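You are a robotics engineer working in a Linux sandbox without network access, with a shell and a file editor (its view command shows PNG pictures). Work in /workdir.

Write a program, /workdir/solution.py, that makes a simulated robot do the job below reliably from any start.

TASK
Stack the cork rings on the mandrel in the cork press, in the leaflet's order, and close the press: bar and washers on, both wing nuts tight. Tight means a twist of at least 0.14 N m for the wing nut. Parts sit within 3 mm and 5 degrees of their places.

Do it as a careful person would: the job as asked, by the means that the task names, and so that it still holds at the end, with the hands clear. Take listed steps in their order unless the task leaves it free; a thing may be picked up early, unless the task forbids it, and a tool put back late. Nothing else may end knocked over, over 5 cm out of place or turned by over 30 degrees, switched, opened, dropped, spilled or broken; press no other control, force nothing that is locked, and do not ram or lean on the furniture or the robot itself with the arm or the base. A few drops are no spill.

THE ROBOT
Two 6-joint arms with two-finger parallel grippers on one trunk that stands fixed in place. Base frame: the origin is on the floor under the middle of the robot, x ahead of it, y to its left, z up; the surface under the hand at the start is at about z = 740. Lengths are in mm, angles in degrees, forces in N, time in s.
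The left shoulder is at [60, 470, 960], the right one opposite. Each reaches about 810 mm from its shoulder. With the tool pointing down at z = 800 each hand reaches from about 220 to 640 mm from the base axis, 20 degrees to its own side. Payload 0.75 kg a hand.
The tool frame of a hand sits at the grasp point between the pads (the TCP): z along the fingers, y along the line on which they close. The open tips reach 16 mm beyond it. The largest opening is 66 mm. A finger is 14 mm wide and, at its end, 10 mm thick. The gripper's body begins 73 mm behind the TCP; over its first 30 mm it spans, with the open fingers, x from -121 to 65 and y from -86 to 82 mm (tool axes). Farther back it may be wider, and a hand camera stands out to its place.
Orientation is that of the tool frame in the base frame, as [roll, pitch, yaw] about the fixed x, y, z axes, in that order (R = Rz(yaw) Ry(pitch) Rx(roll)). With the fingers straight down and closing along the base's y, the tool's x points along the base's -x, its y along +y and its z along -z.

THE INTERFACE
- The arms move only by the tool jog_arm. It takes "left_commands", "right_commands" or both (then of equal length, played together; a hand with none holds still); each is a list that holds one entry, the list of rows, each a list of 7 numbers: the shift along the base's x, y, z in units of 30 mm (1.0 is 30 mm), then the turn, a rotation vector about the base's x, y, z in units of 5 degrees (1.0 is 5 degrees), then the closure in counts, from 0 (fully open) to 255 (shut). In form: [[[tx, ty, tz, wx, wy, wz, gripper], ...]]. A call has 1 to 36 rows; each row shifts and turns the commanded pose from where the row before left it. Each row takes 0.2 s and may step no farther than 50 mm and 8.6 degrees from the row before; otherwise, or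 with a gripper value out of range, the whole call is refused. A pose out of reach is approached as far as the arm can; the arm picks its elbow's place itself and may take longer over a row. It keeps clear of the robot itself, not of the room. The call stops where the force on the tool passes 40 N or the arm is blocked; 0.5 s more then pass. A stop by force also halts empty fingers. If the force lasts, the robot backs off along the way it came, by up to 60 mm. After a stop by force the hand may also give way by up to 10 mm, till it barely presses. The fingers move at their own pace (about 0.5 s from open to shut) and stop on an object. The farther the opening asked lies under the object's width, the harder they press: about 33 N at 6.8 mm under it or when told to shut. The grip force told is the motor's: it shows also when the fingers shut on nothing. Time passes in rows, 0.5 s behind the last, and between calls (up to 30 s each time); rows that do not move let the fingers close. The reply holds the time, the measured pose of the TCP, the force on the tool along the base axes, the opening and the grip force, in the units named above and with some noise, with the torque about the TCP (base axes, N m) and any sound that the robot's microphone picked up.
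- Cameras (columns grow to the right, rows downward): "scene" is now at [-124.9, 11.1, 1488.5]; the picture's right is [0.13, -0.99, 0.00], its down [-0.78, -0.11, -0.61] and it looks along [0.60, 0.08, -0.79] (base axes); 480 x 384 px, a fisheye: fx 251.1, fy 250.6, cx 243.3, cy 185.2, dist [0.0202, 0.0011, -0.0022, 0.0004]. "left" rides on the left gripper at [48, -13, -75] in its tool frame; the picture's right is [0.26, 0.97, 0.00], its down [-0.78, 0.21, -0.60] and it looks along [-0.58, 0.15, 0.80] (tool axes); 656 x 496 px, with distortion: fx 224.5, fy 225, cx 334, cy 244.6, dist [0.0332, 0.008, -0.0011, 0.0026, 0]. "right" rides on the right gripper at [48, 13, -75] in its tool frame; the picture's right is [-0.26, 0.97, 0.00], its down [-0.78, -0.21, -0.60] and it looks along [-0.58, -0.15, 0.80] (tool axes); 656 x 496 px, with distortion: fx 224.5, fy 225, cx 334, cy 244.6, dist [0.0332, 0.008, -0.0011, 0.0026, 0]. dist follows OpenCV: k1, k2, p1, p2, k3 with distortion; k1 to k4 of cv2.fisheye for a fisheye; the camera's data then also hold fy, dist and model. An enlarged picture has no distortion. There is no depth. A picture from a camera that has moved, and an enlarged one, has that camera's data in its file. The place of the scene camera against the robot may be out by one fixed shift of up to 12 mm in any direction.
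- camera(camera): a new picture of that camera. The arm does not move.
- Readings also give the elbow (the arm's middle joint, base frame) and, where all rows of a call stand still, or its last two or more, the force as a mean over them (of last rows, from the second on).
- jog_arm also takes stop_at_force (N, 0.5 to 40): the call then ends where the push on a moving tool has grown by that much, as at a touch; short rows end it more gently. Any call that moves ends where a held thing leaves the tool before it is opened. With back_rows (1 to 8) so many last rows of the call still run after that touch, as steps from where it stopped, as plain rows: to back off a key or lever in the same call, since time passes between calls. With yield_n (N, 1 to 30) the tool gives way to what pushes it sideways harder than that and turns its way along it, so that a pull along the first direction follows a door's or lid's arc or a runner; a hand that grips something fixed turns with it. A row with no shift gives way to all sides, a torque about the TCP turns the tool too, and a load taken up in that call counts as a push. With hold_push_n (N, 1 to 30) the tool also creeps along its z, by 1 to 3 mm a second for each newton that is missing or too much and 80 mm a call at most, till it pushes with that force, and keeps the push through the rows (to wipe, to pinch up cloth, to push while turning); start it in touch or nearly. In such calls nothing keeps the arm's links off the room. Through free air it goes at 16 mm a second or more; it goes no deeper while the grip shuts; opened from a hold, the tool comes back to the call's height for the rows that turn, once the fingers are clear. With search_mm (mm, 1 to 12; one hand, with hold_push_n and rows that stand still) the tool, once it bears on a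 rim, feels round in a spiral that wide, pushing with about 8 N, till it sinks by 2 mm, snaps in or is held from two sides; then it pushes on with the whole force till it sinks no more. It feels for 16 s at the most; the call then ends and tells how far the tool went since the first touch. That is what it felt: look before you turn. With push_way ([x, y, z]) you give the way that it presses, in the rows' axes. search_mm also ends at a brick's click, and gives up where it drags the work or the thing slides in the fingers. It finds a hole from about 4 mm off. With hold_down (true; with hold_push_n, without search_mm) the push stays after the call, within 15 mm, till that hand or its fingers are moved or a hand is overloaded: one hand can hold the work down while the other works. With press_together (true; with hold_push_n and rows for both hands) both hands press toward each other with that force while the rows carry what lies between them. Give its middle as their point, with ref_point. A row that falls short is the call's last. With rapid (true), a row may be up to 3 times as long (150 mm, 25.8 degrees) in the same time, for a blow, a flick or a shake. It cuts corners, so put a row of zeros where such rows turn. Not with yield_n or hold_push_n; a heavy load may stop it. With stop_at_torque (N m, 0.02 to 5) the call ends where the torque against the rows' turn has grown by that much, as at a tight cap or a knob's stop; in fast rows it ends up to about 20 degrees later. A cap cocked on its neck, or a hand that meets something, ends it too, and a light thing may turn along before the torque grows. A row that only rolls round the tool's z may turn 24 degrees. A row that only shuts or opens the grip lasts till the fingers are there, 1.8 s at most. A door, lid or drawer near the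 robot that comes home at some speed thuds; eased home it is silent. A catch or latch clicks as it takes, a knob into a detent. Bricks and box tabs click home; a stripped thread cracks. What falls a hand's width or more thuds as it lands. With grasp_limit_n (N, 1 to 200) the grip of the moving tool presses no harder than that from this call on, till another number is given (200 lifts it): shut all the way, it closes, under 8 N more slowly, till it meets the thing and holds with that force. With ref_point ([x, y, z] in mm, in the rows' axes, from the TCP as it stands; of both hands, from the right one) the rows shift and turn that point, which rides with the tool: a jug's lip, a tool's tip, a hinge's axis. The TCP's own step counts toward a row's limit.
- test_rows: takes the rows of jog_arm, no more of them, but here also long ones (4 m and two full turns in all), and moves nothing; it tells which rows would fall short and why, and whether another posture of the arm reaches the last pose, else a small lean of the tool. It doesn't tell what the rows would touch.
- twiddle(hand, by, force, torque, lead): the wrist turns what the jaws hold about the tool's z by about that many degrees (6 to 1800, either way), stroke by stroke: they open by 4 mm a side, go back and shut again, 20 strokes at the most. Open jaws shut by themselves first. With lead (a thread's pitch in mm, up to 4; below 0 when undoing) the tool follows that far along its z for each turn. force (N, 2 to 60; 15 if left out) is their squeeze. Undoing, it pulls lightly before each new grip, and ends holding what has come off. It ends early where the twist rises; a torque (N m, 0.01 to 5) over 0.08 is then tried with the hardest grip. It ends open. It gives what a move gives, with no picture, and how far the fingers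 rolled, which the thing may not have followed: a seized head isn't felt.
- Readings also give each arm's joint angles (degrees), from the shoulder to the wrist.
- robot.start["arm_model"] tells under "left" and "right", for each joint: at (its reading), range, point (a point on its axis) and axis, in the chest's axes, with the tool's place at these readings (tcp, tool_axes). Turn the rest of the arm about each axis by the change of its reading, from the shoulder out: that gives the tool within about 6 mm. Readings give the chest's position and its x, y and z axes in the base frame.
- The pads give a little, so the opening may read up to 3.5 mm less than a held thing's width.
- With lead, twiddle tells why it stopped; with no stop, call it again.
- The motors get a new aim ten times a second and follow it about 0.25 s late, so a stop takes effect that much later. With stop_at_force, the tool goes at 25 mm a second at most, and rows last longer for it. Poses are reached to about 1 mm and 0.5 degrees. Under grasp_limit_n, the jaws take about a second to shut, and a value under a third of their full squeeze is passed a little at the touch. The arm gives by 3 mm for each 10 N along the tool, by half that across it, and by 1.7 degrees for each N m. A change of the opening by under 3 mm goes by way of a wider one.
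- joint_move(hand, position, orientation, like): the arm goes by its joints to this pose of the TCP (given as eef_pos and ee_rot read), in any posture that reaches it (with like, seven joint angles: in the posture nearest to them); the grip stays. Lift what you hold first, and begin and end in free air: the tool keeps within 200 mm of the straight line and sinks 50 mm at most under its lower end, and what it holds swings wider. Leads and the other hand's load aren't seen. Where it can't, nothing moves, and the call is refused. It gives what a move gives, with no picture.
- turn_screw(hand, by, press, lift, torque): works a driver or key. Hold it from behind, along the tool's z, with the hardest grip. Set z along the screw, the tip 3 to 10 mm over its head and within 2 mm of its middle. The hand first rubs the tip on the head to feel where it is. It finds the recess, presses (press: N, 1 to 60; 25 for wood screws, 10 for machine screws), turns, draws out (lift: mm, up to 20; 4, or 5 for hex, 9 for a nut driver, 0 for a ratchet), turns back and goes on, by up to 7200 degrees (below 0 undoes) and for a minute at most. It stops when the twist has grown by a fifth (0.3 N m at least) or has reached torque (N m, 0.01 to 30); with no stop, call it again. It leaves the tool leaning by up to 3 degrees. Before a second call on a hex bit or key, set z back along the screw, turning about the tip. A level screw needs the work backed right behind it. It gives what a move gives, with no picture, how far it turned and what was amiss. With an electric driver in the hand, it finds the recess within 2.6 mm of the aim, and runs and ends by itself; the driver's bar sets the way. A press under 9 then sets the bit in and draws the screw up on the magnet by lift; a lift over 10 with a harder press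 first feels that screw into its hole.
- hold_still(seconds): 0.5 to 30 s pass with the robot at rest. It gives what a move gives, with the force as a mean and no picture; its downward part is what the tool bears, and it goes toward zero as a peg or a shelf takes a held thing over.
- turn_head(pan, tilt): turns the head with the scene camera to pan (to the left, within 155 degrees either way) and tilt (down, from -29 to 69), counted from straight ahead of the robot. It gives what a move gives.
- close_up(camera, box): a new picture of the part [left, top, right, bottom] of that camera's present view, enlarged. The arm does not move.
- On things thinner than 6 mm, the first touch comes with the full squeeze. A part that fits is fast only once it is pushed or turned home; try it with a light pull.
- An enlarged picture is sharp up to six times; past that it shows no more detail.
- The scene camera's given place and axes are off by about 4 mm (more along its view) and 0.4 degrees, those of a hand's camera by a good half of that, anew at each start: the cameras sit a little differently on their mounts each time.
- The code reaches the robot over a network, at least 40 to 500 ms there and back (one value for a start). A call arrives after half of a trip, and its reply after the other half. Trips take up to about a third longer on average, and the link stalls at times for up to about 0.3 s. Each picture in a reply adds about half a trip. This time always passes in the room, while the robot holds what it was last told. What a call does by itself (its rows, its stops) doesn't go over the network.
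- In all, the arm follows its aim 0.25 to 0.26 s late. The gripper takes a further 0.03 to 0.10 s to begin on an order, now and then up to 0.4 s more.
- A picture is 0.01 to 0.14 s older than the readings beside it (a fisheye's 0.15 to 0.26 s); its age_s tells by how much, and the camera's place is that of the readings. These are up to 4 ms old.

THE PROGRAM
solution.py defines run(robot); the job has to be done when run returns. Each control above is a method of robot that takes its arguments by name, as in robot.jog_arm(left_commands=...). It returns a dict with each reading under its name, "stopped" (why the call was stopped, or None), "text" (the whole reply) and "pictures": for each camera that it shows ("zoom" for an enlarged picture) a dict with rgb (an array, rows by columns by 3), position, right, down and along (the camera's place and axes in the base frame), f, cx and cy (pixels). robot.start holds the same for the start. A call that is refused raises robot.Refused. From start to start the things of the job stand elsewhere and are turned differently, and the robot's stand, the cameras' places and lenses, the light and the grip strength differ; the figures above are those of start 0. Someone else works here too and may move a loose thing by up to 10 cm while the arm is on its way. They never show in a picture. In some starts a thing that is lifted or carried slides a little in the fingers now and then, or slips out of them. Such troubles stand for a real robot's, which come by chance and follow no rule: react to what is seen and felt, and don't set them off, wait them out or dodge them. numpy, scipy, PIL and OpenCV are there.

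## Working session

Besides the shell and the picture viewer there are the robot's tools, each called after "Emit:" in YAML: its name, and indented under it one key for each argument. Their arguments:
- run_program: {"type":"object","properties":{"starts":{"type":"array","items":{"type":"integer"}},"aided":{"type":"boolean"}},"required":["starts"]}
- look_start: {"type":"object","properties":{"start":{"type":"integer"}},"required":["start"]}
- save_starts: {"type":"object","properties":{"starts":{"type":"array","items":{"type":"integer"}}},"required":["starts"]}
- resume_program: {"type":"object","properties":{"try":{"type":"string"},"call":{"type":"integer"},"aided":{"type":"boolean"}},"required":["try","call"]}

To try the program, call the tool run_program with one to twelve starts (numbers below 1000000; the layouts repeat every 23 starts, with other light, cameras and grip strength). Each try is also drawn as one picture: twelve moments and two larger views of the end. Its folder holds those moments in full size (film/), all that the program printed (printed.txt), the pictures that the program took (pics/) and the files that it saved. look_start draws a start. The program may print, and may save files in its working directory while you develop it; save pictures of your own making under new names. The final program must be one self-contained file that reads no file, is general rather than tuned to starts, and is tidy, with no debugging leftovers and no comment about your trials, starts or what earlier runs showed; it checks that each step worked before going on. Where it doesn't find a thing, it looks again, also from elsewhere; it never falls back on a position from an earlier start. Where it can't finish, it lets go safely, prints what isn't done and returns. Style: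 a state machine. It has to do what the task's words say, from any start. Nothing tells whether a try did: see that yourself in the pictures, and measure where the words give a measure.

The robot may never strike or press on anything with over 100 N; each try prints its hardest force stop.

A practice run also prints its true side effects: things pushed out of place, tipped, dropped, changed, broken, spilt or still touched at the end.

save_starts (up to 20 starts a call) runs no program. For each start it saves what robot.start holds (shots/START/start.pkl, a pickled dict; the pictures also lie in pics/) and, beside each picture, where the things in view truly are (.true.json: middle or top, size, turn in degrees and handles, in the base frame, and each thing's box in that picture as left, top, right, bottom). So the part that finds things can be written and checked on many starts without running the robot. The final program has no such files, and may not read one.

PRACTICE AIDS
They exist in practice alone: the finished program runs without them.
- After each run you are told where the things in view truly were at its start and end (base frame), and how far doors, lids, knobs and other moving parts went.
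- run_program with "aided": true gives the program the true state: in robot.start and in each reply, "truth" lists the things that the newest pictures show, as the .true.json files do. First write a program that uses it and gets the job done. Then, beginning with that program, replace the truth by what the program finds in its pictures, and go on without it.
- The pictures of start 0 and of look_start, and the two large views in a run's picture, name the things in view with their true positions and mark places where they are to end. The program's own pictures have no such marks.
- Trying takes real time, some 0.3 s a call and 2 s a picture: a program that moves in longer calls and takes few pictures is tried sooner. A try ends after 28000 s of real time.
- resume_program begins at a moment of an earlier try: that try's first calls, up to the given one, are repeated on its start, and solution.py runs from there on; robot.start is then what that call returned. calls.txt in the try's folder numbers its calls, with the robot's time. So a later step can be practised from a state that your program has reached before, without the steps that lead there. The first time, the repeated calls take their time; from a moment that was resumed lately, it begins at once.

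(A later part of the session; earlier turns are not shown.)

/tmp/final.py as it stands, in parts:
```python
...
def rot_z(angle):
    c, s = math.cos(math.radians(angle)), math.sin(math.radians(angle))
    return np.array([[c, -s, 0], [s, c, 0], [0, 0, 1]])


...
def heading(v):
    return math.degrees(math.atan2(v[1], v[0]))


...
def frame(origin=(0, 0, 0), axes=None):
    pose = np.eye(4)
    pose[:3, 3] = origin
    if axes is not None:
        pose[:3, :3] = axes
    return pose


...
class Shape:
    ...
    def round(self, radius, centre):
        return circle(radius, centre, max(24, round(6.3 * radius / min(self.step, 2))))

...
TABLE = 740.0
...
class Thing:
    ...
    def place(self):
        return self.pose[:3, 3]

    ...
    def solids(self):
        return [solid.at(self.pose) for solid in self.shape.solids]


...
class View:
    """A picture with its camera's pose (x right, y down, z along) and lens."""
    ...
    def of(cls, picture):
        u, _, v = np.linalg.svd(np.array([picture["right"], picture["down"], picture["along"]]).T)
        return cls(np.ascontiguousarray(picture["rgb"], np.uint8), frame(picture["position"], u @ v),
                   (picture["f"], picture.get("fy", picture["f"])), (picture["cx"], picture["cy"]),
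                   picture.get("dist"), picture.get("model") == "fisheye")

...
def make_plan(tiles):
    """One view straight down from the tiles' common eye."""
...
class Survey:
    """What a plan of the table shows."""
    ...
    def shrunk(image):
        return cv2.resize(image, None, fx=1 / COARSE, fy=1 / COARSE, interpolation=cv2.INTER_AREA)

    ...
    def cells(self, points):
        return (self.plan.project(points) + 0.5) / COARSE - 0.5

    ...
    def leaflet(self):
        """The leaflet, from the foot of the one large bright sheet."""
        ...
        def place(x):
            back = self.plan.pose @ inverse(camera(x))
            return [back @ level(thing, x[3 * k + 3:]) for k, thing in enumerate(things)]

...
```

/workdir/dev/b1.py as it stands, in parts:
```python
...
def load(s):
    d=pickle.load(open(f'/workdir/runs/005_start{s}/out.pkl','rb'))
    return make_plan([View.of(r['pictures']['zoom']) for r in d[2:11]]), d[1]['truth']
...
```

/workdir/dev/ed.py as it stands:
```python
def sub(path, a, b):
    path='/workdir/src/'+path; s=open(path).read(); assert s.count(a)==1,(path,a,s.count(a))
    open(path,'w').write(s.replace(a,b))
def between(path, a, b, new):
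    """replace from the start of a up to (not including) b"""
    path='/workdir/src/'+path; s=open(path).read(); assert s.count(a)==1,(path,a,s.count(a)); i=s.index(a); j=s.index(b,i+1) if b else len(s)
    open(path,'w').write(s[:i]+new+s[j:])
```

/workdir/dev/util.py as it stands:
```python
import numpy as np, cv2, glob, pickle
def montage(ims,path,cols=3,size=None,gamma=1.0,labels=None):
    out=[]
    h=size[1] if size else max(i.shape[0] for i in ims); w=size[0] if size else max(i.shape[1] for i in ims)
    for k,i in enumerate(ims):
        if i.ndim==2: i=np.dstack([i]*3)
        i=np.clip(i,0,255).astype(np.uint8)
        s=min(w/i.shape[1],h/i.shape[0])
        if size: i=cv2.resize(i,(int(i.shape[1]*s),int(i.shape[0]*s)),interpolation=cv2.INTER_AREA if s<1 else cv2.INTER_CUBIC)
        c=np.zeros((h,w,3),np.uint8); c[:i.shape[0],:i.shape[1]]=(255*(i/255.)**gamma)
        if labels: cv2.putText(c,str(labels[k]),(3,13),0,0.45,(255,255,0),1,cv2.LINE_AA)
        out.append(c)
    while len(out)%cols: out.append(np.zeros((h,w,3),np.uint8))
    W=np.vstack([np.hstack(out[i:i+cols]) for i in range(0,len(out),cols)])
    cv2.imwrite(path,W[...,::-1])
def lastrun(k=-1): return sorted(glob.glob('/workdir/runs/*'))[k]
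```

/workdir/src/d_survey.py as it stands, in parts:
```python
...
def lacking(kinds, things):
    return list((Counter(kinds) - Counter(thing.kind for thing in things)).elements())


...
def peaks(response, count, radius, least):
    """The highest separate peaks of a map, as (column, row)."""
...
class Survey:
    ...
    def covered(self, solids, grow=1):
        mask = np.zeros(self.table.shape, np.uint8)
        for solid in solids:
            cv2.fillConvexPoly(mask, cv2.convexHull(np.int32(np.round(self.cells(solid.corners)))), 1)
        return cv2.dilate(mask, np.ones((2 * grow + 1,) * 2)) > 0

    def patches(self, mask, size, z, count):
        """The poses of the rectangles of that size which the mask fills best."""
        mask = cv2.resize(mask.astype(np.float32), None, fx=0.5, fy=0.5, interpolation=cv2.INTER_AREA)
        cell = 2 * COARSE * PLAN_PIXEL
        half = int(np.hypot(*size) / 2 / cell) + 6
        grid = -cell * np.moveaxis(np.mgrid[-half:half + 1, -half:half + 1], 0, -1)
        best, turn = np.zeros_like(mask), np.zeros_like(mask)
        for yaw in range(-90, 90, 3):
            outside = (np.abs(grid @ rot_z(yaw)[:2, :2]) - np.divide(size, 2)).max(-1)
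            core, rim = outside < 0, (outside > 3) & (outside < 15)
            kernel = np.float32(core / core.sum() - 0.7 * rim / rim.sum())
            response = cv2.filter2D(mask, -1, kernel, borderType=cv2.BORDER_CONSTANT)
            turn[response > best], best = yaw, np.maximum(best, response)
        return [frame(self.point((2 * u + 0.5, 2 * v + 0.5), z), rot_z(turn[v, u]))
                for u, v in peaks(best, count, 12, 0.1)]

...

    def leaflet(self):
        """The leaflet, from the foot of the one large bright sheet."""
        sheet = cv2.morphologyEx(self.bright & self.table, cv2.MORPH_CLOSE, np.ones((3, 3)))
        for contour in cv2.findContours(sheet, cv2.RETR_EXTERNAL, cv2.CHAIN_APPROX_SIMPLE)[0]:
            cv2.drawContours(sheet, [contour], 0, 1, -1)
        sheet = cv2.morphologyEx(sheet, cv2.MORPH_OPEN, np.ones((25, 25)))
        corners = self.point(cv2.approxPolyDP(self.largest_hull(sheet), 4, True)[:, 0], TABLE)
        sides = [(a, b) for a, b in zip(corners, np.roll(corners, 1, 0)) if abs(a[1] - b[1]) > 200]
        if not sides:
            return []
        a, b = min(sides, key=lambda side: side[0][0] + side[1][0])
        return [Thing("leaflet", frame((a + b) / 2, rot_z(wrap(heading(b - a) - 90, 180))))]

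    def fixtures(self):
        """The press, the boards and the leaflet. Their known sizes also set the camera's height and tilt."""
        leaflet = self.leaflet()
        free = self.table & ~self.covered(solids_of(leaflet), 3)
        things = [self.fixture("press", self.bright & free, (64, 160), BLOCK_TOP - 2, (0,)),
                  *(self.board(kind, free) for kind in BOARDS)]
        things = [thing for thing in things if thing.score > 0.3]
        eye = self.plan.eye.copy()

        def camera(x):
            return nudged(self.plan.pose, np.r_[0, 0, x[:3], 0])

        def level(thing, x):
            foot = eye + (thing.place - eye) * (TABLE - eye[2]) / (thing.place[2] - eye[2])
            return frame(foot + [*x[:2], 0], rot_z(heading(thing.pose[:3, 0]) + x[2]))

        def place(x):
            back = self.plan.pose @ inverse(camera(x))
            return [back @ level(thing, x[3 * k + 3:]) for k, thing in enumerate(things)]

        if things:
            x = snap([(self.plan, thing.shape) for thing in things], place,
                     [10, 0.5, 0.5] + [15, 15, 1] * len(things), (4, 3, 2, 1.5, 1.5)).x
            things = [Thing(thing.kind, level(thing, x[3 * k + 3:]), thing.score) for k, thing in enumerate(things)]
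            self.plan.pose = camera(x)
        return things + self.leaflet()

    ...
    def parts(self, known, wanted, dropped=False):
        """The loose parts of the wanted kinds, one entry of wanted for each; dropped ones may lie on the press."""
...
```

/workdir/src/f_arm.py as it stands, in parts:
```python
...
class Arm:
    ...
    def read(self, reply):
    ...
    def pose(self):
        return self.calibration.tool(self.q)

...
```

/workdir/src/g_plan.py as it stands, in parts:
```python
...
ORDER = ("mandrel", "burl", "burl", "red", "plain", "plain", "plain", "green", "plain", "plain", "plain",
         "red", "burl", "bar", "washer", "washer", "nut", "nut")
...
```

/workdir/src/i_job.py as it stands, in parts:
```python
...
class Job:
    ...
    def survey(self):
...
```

```bash
cd /workdir/dev; export OMP_NUM_THREADS=1 OPENBLAS_NUM_THREADS=1; cat > k4.py <<'E'
from lib import *
from multiprocessing import Pool
import lib
cv2.setNumThreads(1)
def runs():
    d={}
    for r in sorted(glob.glob('/workdir/runs/0[2-9]*')):
        c=open(r+'/calls.txt').read().split('\n') if os.path.exists(r+'/calls.txt') else []
        if len(c)>14 and 'turn_head' in c[2] and all('close_up' in x for x in c[3:13]): d[int(r.split('start')[1])]=r
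    return d
def tiles(r,k=0):
    F=sorted(glob.glob(r+'/pics/*_zoom.json'),key=lambda f:int(os.path.basename(f).split('_')[0]))[10*k:10*k+10]; out=[]
    for f in F:
        j=json.load(open(f)); j['rgb']=np.ascontiguousarray(cv2.imread(f[:-4]+'png')[...,::-1]); out.append(View.of(j))
    return out
def getplan(s):
    if s>=1000: return make_plan(tiles(runs()[s%1000],1))
    if s in runs(): return make_plan(tiles(runs()[s]))
    g=glob.glob(f'/workdir/runs/*_start{s}/survey.pkl')
    if g: return make_plan([View.of(p) for p in pickle.load(open(sorted(g)[-1],'rb'))['tiles']])
    d=pickle.load(open(f'/workdir/runs/005_start{s}/out.pkl','rb'))
    return make_plan([View.of(r['pictures']['zoom']) for r in d[2:11]])
def one(s):
    p=getplan(s); S=Survey(p); L=S.leaflet()
    pickle.dump((p.rgb,p.pose,p.focal,p.centre),open(f'/tmp/plan{s}.pkl','wb'))
    im=S.shrunk(p.rgb).copy(); m=im.copy(); m[S.bright&(S.table>0)]=(0,255,0); m[S.table==0]//=3
    if L: cv2.polylines(im,[cv2.convexHull(np.int32(S.cells(L[0].solids[0].corners)))],True,(255,0,0),2)
    return s,(L[0].place[:2].round(),round(heading(L[0].pose[:3,0]))) if L else None,np.vstack([im[:230],m[:230]])
if __name__=='__main__':
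    A=sorted(set(runs())|set(range(23)))+[1096]; print(A)
    with Pool(2) as p: R=p.map(one,A)
    pickle.dump(R,open('/tmp/leaf.pkl','wb'))
    for l in range(23): print(l,[(s,x) for s,x,_ in R if s%1000%23==l])
E
time python3 k4.py
```

```text
[0, 1, 2, 3, 4, 5, 6, 7, 8, 9, 10, 11, 12, 13, 14, 15, 16, 17, 18, 19, 20, 21, 22, 23, 26, 35, 39, 42, 51, 57, 58, 63, 65, 67, 71, 74, 80, 81, 86, 90, 93, 96, 98, 99, 100, 104, 1096]multiprocessing.pool.RemoteTraceback: 
"""
Traceback (most recent call last):
  File "/workdir/dev/k4.py", line 24, in one
    p=getplan(s); S=Survey(p); L=S.leaflet()
  File "/workdir/dev/k4.py", line 18, in getplan
    if s in runs(): return make_plan(tiles(runs()[s]))
                           ~~~~~~~~~^^^^^^^^^^^^^^^^^^
  File "/workdir/src/d_survey.py", line 22, in make_plan
    eye = tiles[0].eye
          ~~~~~^^^
IndexError: list index out of range
"""

The above exception was the direct cause of the following exception:

Traceback (most recent call last):
  File "/workdir/dev/k4.py", line 31, in <module>
    with Pool(2) as p: R=p.map(one,A)
                         ~~~~~^^^^^^^
IndexError: list index out of range

real	0m32.630s
user	0m56.663s
sys	0m4.838s
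```

```bash
cd /workdir/dev; export OMP_NUM_THREADS=1 OPENBLAS_NUM_THREADS=1; sed -i "s/for x in c\[3:13\]): d/for x in c[3:13]) and len(glob.glob(r+'\/pics\/*_zoom.json'))>9: d/; s/^def runs():/@cache\ndef runs():/" k4.py; time python3 k4.py
```

```text
[0, 1, 2, 3, 4, 5, 6, 7, 8, 9, 10, 11, 12, 13, 14, 15, 16, 17, 18, 19, 20, 21, 22, 23, 51, 57, 58, 63, 65, 67, 71, 74, 80, 81, 86, 90, 93, 96, 98, 99, 100, 104, 1096]
0 [(0, (array([739., -88.]), 4)), (23, (array([719., -89.]), 5))]
1 [(1, (array([683., 153.]), -10)), (93, (array([673., 126.]), -8))]
2 [(2, (array([721.,  72.]), -4)), (71, (array([687.,  59.]), -5))]
3 [(3, (array([662., -61.]), 16))]
4 [(4, (array([698.,  12.]), 0)), (96, None), (1096, (array([889., 110.]), 0))]
5 [(5, (array([ 722., -145.]), 6)), (51, (array([ 728., -149.]), 6)), (74, (array([ 738., -173.]), 7))]
6 [(6, (array([ 685., -252.]), 2)), (98, (array([ 678., -259.]), 1))]
7 [(7, (array([648.,  -8.]), 5)), (99, (array([639.,  -7.]), 5))]
8 [(8, (array([660., -13.]), 10)), (100, (array([662.,  10.]), 8))]
9 [(9, (array([739.,  -2.]), -4))]
10 [(10, (array([688., -60.]), 7))]
11 [(11, (array([721., 153.]), 5)), (57, (array([708., 151.]), 5)), (80, (array([723., 153.]), 4))]
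12 [(12, (array([701., 149.]), -1)), (58, (array([710., 152.]), -1)), (81, (array([692., 151.]), -1)), (104, (array([700., 143.]), -2))]
13 [(13, (array([ 657., -164.]), -3))]
14 [(14, (array([655., -86.]), 7))]
15 [(15, (array([631.,  28.]), 4))]
16 [(16, (array([708., -94.]), 4))]
17 [(17, (array([707., 147.]), 8)), (63, (array([704., 143.]), 8)), (86, (array([697., 148.]), 8))]
18 [(18, (array([685., 189.]), -8))]
19 [(19, (array([ 723., -161.]), -5)), (65, (array([ 719., -158.]), -6))]
20 [(20, (array([ 692., -114.]), -7))]
21 [(21, (array([726.,   2.]), -6)), (67, (array([731.,  -3.]), -6)), (90, (array([725.,   4.]), -6))]
22 [(22, (array([743.,  39.]), 2))]
real	0m41.290s
user	1m10.229s
sys	0m5.041s
```

```bash
cd /workdir/dev; python3 - <<'E'
from util import *
R=pickle.load(open('/tmp/leaf.pkl','rb'))
X=[r for r in R if r[0] in (96,1096,4,71,74,93)]
montage([r[2] for r in X],'/workdir/pics/a.jpg',2,(760,420),labels=[r[0] for r in X])
E
```

```text
(no output)
```

View /workdir/pics/a.jpg

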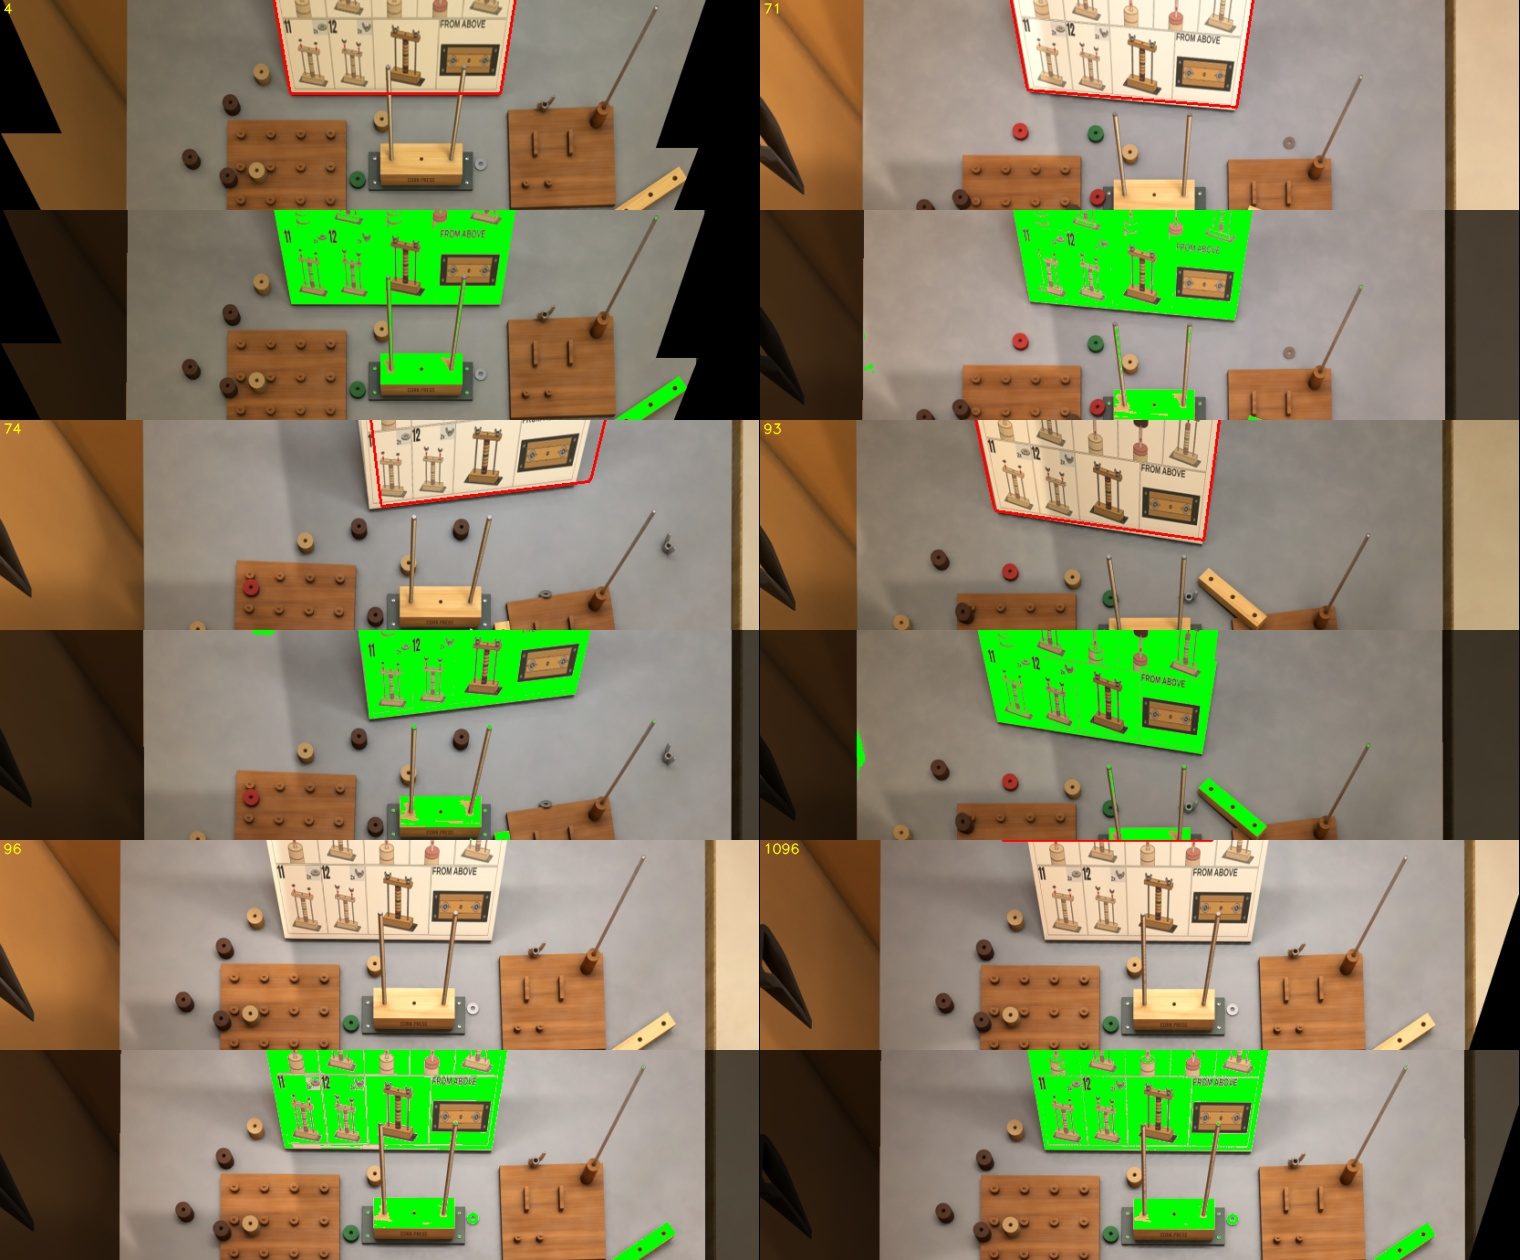

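```bash
cd /workdir/dev; export OMP_NUM_THREADS=1 OPENBLAS_NUM_THREADS=1; cat > e1.py <<'E'
from ed import *
between('d_survey.py','    def leaflet(self):','    def fixtures(self):','''    def leaflet(self):
        """The leaflet, from the lowest strip of the one large bright sheet."""
        strips = self.patches(self.bright & self.table, (70, 436), TABLE + 4, 1, 0.25)
        return [Thing("leaflet", strip @ frame([-35, 0, -4])) for strip in strips]

''')
sub('d_survey.py','def patches(self, mask, size, z, count):','def patches(self, mask, size, z, count, least=0.1):')
sub('d_survey.py','peaks(best, count, 12, 0.1)','peaks(best, count, 12, least)')
sub('d_survey.py','borderType=cv2.BORDER_CONSTANT','borderType=cv2.BORDER_REPLICATE')
E
python3 e1.py; cat > k5.py <<'E'
from lib import *
from multiprocessing import Pool
import lib
cv2.setNumThreads(1)
def plan(s):
    rgb,pose,f,c=pickle.load(open(f'/tmp/plan{s}.pkl','rb')); p=View(None,pose,f,c); p.rgb=rgb; return p
old=lib.peaks; V={}
def pk(r,*a): V['m']=r.max(); return old(r,*a)
lib.peaks=pk
def one(s):
    p=plan(s); S=Survey(p); t=time.process_time(); L=S.leaflet(); t=time.process_time()-t
    im=S.shrunk(p.rgb).copy(); c=None
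    if L:
        cv2.polylines(im,[cv2.convexHull(np.int32(S.cells(L[0].solids[0].corners)))],True,(255,0,0),2)
        d=(S.colour-S.ground)[S.covered(L[0].solids,0)]; c=np.quantile(d,.6,axis=0)
    return s,(L[0].place[:2].round(),round(heading(L[0].pose[:3,0]))) if L else None,im[:230],V['m'],c,t
if __name__=='__main__':
    O={r[0]:r[1] for r in pickle.load(open('/tmp/leaf.pkl','rb'))}
    with Pool(2) as p: R=p.map(one,list(O))
    for s,x,_,m,c,t in R: print(s,x,(x[0]-O[s][0],x[1]-O[s][1]) if O[s] and x else '',round(float(m),2),c,round(t,1))
    montage([r[2] for r in R],'/workdir/pics/a.jpg',4,(440,122),labels=[r[0] for r in R])
E
python3 k5.py | sed 's/array//g'
```

```text
0 (([881., 142.]), -87) (([142., 230.]), -91) 0.52 [0.54 0.47 0.36] 1.2
1 (([883., 116.]), -90) (([200., -37.]), -80) 0.55 [0.29 0.33 0.24] 1.3
2 (([879.,  56.]), -84) (([158., -16.]), -80) 0.57 [0.25 0.24 0.15] 1.2
3 (([851.,  52.]), -87) (([189., 113.]), -103) 0.53 [0.48 0.48 0.39] 1.6
4 (([881., 253.]), -87) (([183., 241.]), -87) 0.52 [0.52 0.43 0.28] 1.6
5 (([881.,  78.]), -87) (([159., 223.]), -93) 0.56 [0.57 0.5  0.39] 1.4
6 (([883., -45.]), -90) (([198., 207.]), -92) 0.59 [0.49 0.5  0.43] 1.3
7 (([800.,  36.]), 0) (([152.,  44.]), -5) 0.63 [0.63 0.58 0.47] 1.4
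8 (([824., 271.]), -78) (([164., 284.]), -88) 0.55 [0.59 0.57 0.5 ] 1.3
9 (([733.,   0.]), -3) (([-6.,  2.]), 1) 0.51 [0.51 0.44 0.33] 1.5
10 (([868., 209.]), -84) (([180., 269.]), -91) 0.58 [0.62 0.59 0.5 ] 1.4
11 (([710., 157.]), 3) (([-11.,   4.]), -2) 0.53 [0.58 0.54 0.45] 1.4
12 (([695., 157.]), -3) (([-6.,  8.]), -2) 0.52 [0.5  0.44 0.33] 1.5
13 (([ 863., -279.]), 87) (([ 206., -115.]), 90) 0.69 [0.4  0.43 0.33] 1.2
14 (([ 870., -108.]), -87) (([215., -22.]), -94) 0.68 [0.4  0.39 0.3 ] 1.3
15 (([818., 287.]), -81) (([187., 259.]), -85) 0.51 [0.45 0.41 0.3 ] 1.2
16 (([881., 138.]), -87) (([173., 232.]), -91) 0.55 [0.5  0.52 0.46] 1.2
17 (([699., 146.]), 9) (([-8., -1.]), 1) 0.54 [0.57 0.56 0.49] 1.5
18 (([876.,  56.]), -90) (([ 191., -133.]), -82) 0.53 [0.25 0.14 0.03] 1.4
19 (([ 881., -194.]), -87) (([158., -33.]), -82) 0.53 [0.38 0.31 0.17] 1.3
20 (([883., -56.]), -90) (([191.,  58.]), -83) 0.55 [0.49 0.41 0.27] 1.7
21 (([881., -19.]), -87) (([155., -21.]), -81) 0.6 [0.36 0.32 0.22] 1.4
22 (([ 883., -119.]), -90) (([ 140., -158.]), -92) 0.48 [0.03 0.03 0.02] 1.2
23 (([881., 138.]), -87) (([162., 227.]), -92) 0.54 [0.56 0.52 0.43] 1.2
51 (([881.,  82.]), -87) (([153., 231.]), -93) 0.53 [0.53 0.49 0.38] 1.2
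57 (([747., 715.]), -75) (([ 39., 564.]), -80) 0.54 [0.05 0.04 0.04] 1.2
58 (([881., -74.]), 87) (([ 171., -226.]), 88) 0.54 [0.34 0.32 0.21] 1.2
63 (([696., 142.]), 9) (([-8., -1.]), 1) 0.53 [0.52 0.47 0.37] 1.2
65 (([ 883., -295.]), -90) (([ 164., -137.]), -84) 0.54 [0.03 0.03 0.03] 1.2
67 (([ 883., -179.]), -90) (([ 152., -176.]), -84) 0.51 [0.02 0.02 0.02] 1.3
71 (([ 876., -182.]), 84) (([ 189., -241.]), 89) 0.52 [0.4  0.41 0.32] 1.2
74 (([ 729., -151.]), 6) (([-9., 22.]), -1) 0.5 [0.47 0.39 0.26] 1.2
80 (([714., 157.]), 3) (([-9.,  4.]), -1) 0.51 [0.53 0.47 0.36] 1.2
81 (([688., 155.]), 0) (([-4.,  4.]), 1) 0.5 [0.47 0.4  0.29] 1.2
86 (([688., 146.]), 9) (([-9., -2.]), 1) 0.55 [0.58 0.56 0.49] 1.2
90 (([881., -19.]), -87) (([156., -23.]), -81) 0.56 [0.38 0.34 0.24] 1.2
93 (([870., 123.]), -87) (([197.,  -3.]), -79) 0.59 [0.46 0.38 0.25] 1.2
96 (([883.,  19.]), -90)  0.56 [0.26 0.21 0.1 ] 1.2
98 (([883., -49.]), -90) (([205., 210.]), -91) 0.58 [0.48 0.45 0.38] 1.2
99 (([788., -28.]), 0) (([149., -21.]), -5) 0.63 [0.62 0.62 0.59] 1.6
100 (([863., 101.]), -87) (([201.,  91.]), -95) 0.6 [0.49 0.46 0.38] 1.2
104 (([691., 149.]), -3) (([-9.,  6.]), -1) 0.52 [0.5  0.47 0.39] 1.5
1096 (([883., 112.]), -90) (([-6.,  2.]), -90) 0.56 [0.32 0.25 0.13] 1.2
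```

```bash
cd /workdir/dev; export OMP_NUM_THREADS=1 OPENBLAS_NUM_THREADS=1; cat > e1.py <<'E'
from ed import *
sub('d_survey.py','(70, 436), TABLE + 4, 1, 0.25)','(70, 436), TABLE + 4, 1, True)')
sub('d_survey.py','''def patches(self, mask, size, z, count, least=0.1):
        """The poses of the rectangles of that size which the mask fills best."""''','''def patches(self, mask, size, z, count, open_ended=False):
        """The poses of the rectangles of that size which the mask fills best; it may go on beyond their far side."""''')
sub('d_survey.py','peaks(best, count, 12, least)','peaks(best, count, 12, 0.35 if open_ended else 0.1)')
sub('d_survey.py','borderType=cv2.BORDER_REPLICATE','borderType=cv2.BORDER_CONSTANT')
sub('d_survey.py','''        for yaw in range(-90, 90, 3):
            outside = (np.abs(grid @ rot_z(yaw)[:2, :2]) - np.divide(size, 2)).max(-1)
            core, rim = outside < 0, (outside > 3) & (outside < 15)
''','''        for yaw in range(-45, 46, 2) if open_ended else range(-90, 90, 3):
            local = grid @ rot_z(yaw)[:2, :2]
            outside = (np.abs(local) - np.divide(size, 2)).max(-1)
            core, rim = outside < 0, (outside > 3) & (outside < 15) & ~(open_ended & (local[..., 0] > size[0] / 2))
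''')
E
python3 e1.py; python3 k5.py | sed 's/array//g'
```

```text
0 (([733., -94.]), 5) (([-6., -6.]), 1) 0.69 [0.54 0.48 0.37] 1.0
1 (([673., 127.]), -9) (([-10., -26.]), 1) 0.63 [0.3  0.33 0.24] 1.0
2 (([714.,  76.]), -5) (([-7.,  4.]), -1) 0.59 [0.28 0.27 0.18] 1.1
3 (([652., -44.]), 15) (([-10.,  17.]), -1) 0.68 [0.5  0.49 0.41] 0.9
4 (([691.,  14.]), -1) (([-7.,  2.]), -1) 0.66 [0.49 0.41 0.26] 1.1
5 (([ 714., -151.]), 7) (([-8., -6.]), 1) 0.71 [0.56 0.49 0.38] 1.2
6 (([ 680., -260.]), 1) (([-5., -8.]), -1) 0.69 [0.48 0.48 0.42] 1.0
7 (([639., -12.]), 5) (([-9., -4.]), 0) 0.68 [0.53 0.46 0.34] 1.0
8 (([651.,   8.]), 9) (([-9., 21.]), -1) 0.7 [0.56 0.54 0.48] 1.1
9 (([733.,   0.]), -3) (([-6.,  2.]), 1) 0.68 [0.51 0.44 0.33] 1.2
10 (([681., -43.]), 7) (([-7., 17.]), 0) 0.72 [0.59 0.56 0.47] 1.1
11 (([714., 156.]), 5) (([-7.,  3.]), 0) 0.74 [0.58 0.54 0.45] 1.2
12 (([695., 157.]), -3) (([-6.,  8.]), -2) 0.7 [0.5  0.44 0.33] 1.1
13 (([ 647., -166.]), -5) (([-10.,  -2.]), -2) 0.67 [0.39 0.43 0.33] 1.2
14 (([647., -92.]), 7) (([-8., -6.]), 0) 0.66 [0.43 0.41 0.33] 1.3
15 (([624.,  25.]), 5) (([-7., -3.]), 1) 0.62 [0.43 0.39 0.29] 1.2
16 (([699., -97.]), 3) (([-9., -3.]), -1) 0.72 [0.51 0.51 0.44] 1.0
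17 (([699., 146.]), 9) (([-8., -1.]), 1) 0.74 [0.57 0.56 0.49] 1.0
18 (([677., 156.]), -7) (([ -8., -33.]), 1) 0.67 [0.47 0.41 0.29] 1.3
19 (([ 714., -158.]), -7) (([-9.,  3.]), -2) 0.7 [0.48 0.44 0.31] 1.3
20 (([ 681., -112.]), -9) (([-11.,   2.]), -2) 0.65 [0.48 0.4  0.26] 1.4
21 (([718.,   6.]), -7) (([-8.,  4.]), -1) 0.68 [0.41 0.39 0.29] 1.3
22 (([736.,  38.]), 3) (([-7., -1.]), 1) 0.61 [0.41 0.32 0.19] 1.1
23 (([714., -94.]), 5) (([-5., -5.]), 0) 0.73 [0.57 0.52 0.44] 1.0
51 (([ 722., -155.]), 7) (([-6., -6.]), 1) 0.7 [0.52 0.49 0.39] 1.0
57 (([699., 152.]), 5) (([-9.,  1.]), 0) 0.72 [0.57 0.53 0.43] 1.0
58 (([703., 156.]), -1) (([-7.,  4.]), 0) 0.66 [0.37 0.36 0.26] 1.0
63 (([696., 142.]), 9) (([-8., -1.]), 1) 0.71 [0.52 0.47 0.37] 1.2
65 (([ 710., -158.]), -7) (([-9.,  0.]), -1) 0.7 [0.54 0.48 0.38] 1.0
67 (([722.,  -1.]), -7) (([-9.,  2.]), -1) 0.65 [0.41 0.38 0.28] 1.3
71 (([680.,  65.]), -5) (([-7.,  6.]), 0) 0.68 [0.4 0.4 0.3] 1.0
74 (([ 729., -151.]), 7) (([-9., 22.]), 0) 0.66 [0.47 0.4  0.26] 1.0
80 (([718., 152.]), 5) (([-5., -1.]), 1) 0.71 [0.53 0.48 0.37] 1.3
81 (([688., 159.]), -1) (([-4.,  8.]), 0) 0.69 [0.47 0.41 0.29] 1.0
86 (([688., 146.]), 9) (([-9., -2.]), 1) 0.74 [0.58 0.56 0.49] 1.2
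90 (([714.,   6.]), -7) (([-11.,   2.]), -1) 0.66 [0.44 0.4  0.31] 1.2
93 (([666., 134.]), -9) (([-7.,  8.]), -1) 0.65 [0.45 0.37 0.25] 1.0
96 (([684.,  29.]), -1)  0.53 [0.27 0.21 0.08] 0.9
98 (([ 673., -263.]), 1) (([-5., -4.]), 0) 0.66 [0.46 0.44 0.36] 1.0
99 (([628.,  -8.]), 5) (([-11.,  -1.]), 0) 0.69 [0.53 0.52 0.45] 1.0
100 (([655.,   4.]), 9) (([-7., -6.]), 1) 0.67 [0.48 0.45 0.37] 1.0
104 (([691., 149.]), -3) (([-9.,  6.]), -1) 0.71 [0.5  0.47 0.39] 0.9
1096 (([680.,  29.]), -1) (([-209.,  -81.]), -1) 0.58 [0.32 0.26 0.14] 0.9
```

```bash
cd /workdir/dev; export OMP_NUM_THREADS=1 OPENBLAS_NUM_THREADS=1; cat > e1.py <<'E'
from ed import *
between('d_survey.py','    def leaflet(self):','    def fixtures(self):','''    def leaflet(self):
        """The leaflet, from the lowest strip of the one large bright sheet."""
        sheet = np.clip((self.colour - self.ground)[..., :2].mean(2) / 0.15 - 0.3, 0, 1) * self.table
        return [Thing("leaflet", strip @ frame([-30, 0, -4]))
                for strip in self.patches(sheet, (70, 436), TABLE + 4, 1, True)]

''')
sub('d_survey.py','0.35 if open_ended else 0.1','0.25 if open_ended else 0.1')
E
python3 e1.py; python3 k5.py | sed 's/array//g' | awk '{printf "%s | ", $0; if(NR%2==0) print ""}' | sed 's/ \+/ /g' | cut -c1-200; cat > k6.py <<'E'
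from lib import *
from multiprocessing import Pool
from k5 import plan
import lib
cv2.setNumThreads(1)
def one(s):
    p=plan(s); S=Survey(p); F=S.fixtures(); P=S.parts(F,ORDER)
    pickle.dump((F,P),open(f'/tmp/sv{s}.pk','wb')) if 0 else 0
    return f'{s} L{s%1000%23} fix {np.round([f.score for f in F],2)} missing {lacking(ORDER,P)} doubts {np.round(S.doubts[:3]).tolist()} '+' '.join(f'{t.kind}{t.place.round()}t{t.tilt:.0f}:{t.score:.2f}' for t in P if t.kind in('nut','washer') or t.score<.55)
if __name__=='__main__':
    with Pool(2) as p:
        for t in p.imap(one,[int(a) for a in sys.argv[1:]]): print(t,flush=True)
E
python3 k6.py 96 1096 4 104
```

```text
0 (([738., -94.]), 5) (([-1., -6.]), 1) 0.75 [0.54 0.48 0.37] 1.0 | 1 (([678., 126.]), -9) (([ -5., -27.]), 1) 0.65 [0.3 0.33 0.24] 1.0 | 
2 (([719., 76.]), -5) (([-2., 4.]), -1) 0.61 [0.28 0.27 0.18] 1.0 | 3 (([656., -43.]), 15) (([-6., 18.]), -1) 0.72 [0.5 0.5 0.41] 1.0 | 
4 (([696., 14.]), -1) (([-2., 2.]), -1) 0.7 [0.5 0.41 0.26] 1.0 | 5 (([ 719., -151.]), 7) (([-3., -6.]), 1) 0.76 [0.56 0.5 0.39] 1.0 | 
6 (([ 685., -259.]), 1) (([ 0., -7.]), -1) 0.74 [0.48 0.49 0.42] 1.0 | 7 (([644., -12.]), 5) (([-4., -4.]), 0) 0.73 [0.53 0.46 0.34] 1.0 | 
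8 (([656., 9.]), 9) (([-4., 22.]), -1) 0.76 [0.56 0.55 0.48] 1.0 | 9 (([738., 0.]), -3) (([-1., 2.]), 1) 0.73 [0.51 0.45 0.34] 1.0 | 
10 (([685., -43.]), 7) (([-3., 17.]), 0) 0.77 [0.59 0.56 0.47] 1.0 | 11 (([719., 156.]), 5) (([-2., 3.]), 0) 0.78 [0.59 0.55 0.46] 1.0 | 
12 (([700., 157.]), -3) (([-1., 8.]), -2) 0.73 [0.5 0.44 0.33] 0.9 | 13 (([ 652., -167.]), -5) (([-5., -3.]), -2) 0.7 [0.39 0.44 0.33] 0.9 | 
14 (([652., -91.]), 7) (([-3., -5.]), 0) 0.7 [0.43 0.41 0.33] 0.9 | 15 (([629., 26.]), 5) (([-2., -2.]), 1) 0.65 [0.44 0.39 0.29] 1.0 | 
16 (([704., -96.]), 3) (([-4., -2.]), -1) 0.76 [0.52 0.52 0.45] 0.9 | 17 (([704., 143.]), 9) (([-3., -4.]), 1) 0.78 [0.57 0.56 0.49] 0.9 | 
18 (([682., 155.]), -7) (([ -3., -34.]), 1) 0.7 [0.48 0.41 0.29] 0.9 | 19 (([ 719., -158.]), -7) (([-4., 3.]), -2) 0.74 [0.49 0.44 0.31] 0.9 | 
20 (([ 686., -112.]), -9) (([-6., 2.]), -2) 0.69 [0.48 0.4 0.27] 0.9 | 21 (([723., 6.]), -7) (([-3., 4.]), -1) 0.72 [0.41 0.39 0.29] 0.9 | 
22 (([741., 38.]), 3) (([-2., -1.]), 1) 0.64 [0.42 0.33 0.2 ] 0.9 | 23 (([719., -94.]), 5) (([ 0., -5.]), 0) 0.79 [0.57 0.53 0.44] 1.0 | 
51 (([ 726., -154.]), 7) (([-2., -5.]), 1) 0.76 [0.53 0.49 0.39] 0.9 | 57 (([704., 152.]), 5) (([-4., 1.]), 0) 0.77 [0.58 0.54 0.44] 0.9 | 
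58 (([708., 156.]), -1) (([-2., 4.]), 0) 0.7 [0.38 0.36 0.27] 0.9 | 63 (([701., 143.]), 9) (([-3., 0.]), 1) 0.74 [0.52 0.47 0.37] 0.9 | 
65 (([ 715., -158.]), -7) (([-4., 0.]), -1) 0.75 [0.54 0.48 0.38] 1.0 | 67 (([726., -2.]), -7) (([-5., 1.]), -1) 0.69 [0.42 0.38 0.28] 1.0 | 
71 (([685., 64.]), -5) (([-2., 5.]), 0) 0.72 [0.4 0.4 0.3] 0.9 | 74 (([ 734., -151.]), 7) (([-4., 22.]), 0) 0.71 [0.47 0.4 0.26] 0.9 | 
80 (([723., 152.]), 5) (([ 0., -1.]), 1) 0.75 [0.54 0.48 0.37] 1.0 | 81 (([693., 159.]), -1) (([1., 8.]), 0) 0.72 [0.47 0.41 0.29] 1.0 | 
86 (([693., 147.]), 9) (([-4., -1.]), 1) 0.77 [0.58 0.57 0.5 ] 0.9 | 90 (([719., 6.]), -7) (([-6., 2.]), -1) 0.7 [0.44 0.41 0.31] 0.9 | 
93 (([671., 134.]), -9) (([-2., 8.]), -1) 0.69 [0.45 0.38 0.25] 1.1 | 96 (([689., 29.]), -1) 0.57 [0.27 0.21 0.08] 1.1 | 
98 (([ 678., -263.]), 1) (([ 0., -4.]), 0) 0.71 [0.46 0.44 0.37] 1.0 | 99 (([633., -8.]), 5) (([-6., -1.]), 0) 0.74 [0.53 0.52 0.46] 1.0 | 
100 (([660., 5.]), 9) (([-2., -5.]), 1) 0.72 [0.49 0.46 0.38] 1.0 | 104 (([696., 149.]), -3) (([-4., 6.]), -1) 0.74 [0.5 0.48 0.4 ] 1.1 | 
1096 (([685., 29.]), -1) (([-204., -81.]), -1) 0.62 [0.32 0.26 0.14] 0.9 | 
96 L4 fix [0.72 0.68 0.76 1.  ] missing [] doubts [[520.0, 336.0, 751.0], [677.0, 148.0, 749.0], [681.0, 169.0, 751.0]] nut[ 372. -229.  745.]t2:0.81 washer[ 545. -150.  741.]t1:0.74 washer[428.  15. 741.]t0:0.71 nut[ 657. -276.  745.]t4:0.64
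1096 L4 fix [0.71 0.69 0.75 1.  ] missing [] doubts [[678.0, 171.0, 753.0], [521.0, 279.0, 753.0], [678.0, 145.0, 748.0]] nut[ 371. -227.  745.]t3:0.83 washer[ 544. -148.  741.]t0:0.72 washer[426.  18. 741.]t0:0.70 nut[ 657. -274.  744.]t4:0.61
4 L4 fix [0.72 0.69 0.77 1.  ] missing [] doubts [[359.0, -229.0, 751.0], [534.0, -154.0, 745.0], [361.0, -229.0, 749.0]] nut[ 369. -235.  745.]t3:0.80 washer[425.  10. 741.]t0:0.72 washer[ 541. -156.  741.]t1:0.69 nut[ 654. -282.  745.]t4:0.67
104 L12 fix [0.85 0.68 0.61 1.  ] missing [] doubts [[478.0, 219.0, 757.0], [358.0, -389.0, 745.0], [406.0, -78.0, 753.0]] nut[413. -78. 750.]t124:0.87 nut[ 317. -370.  744.]t1:0.68 washer[ 549. -246.  749.]t2:0.67 washer[ 364. -394.  741.]t0:0.65
```

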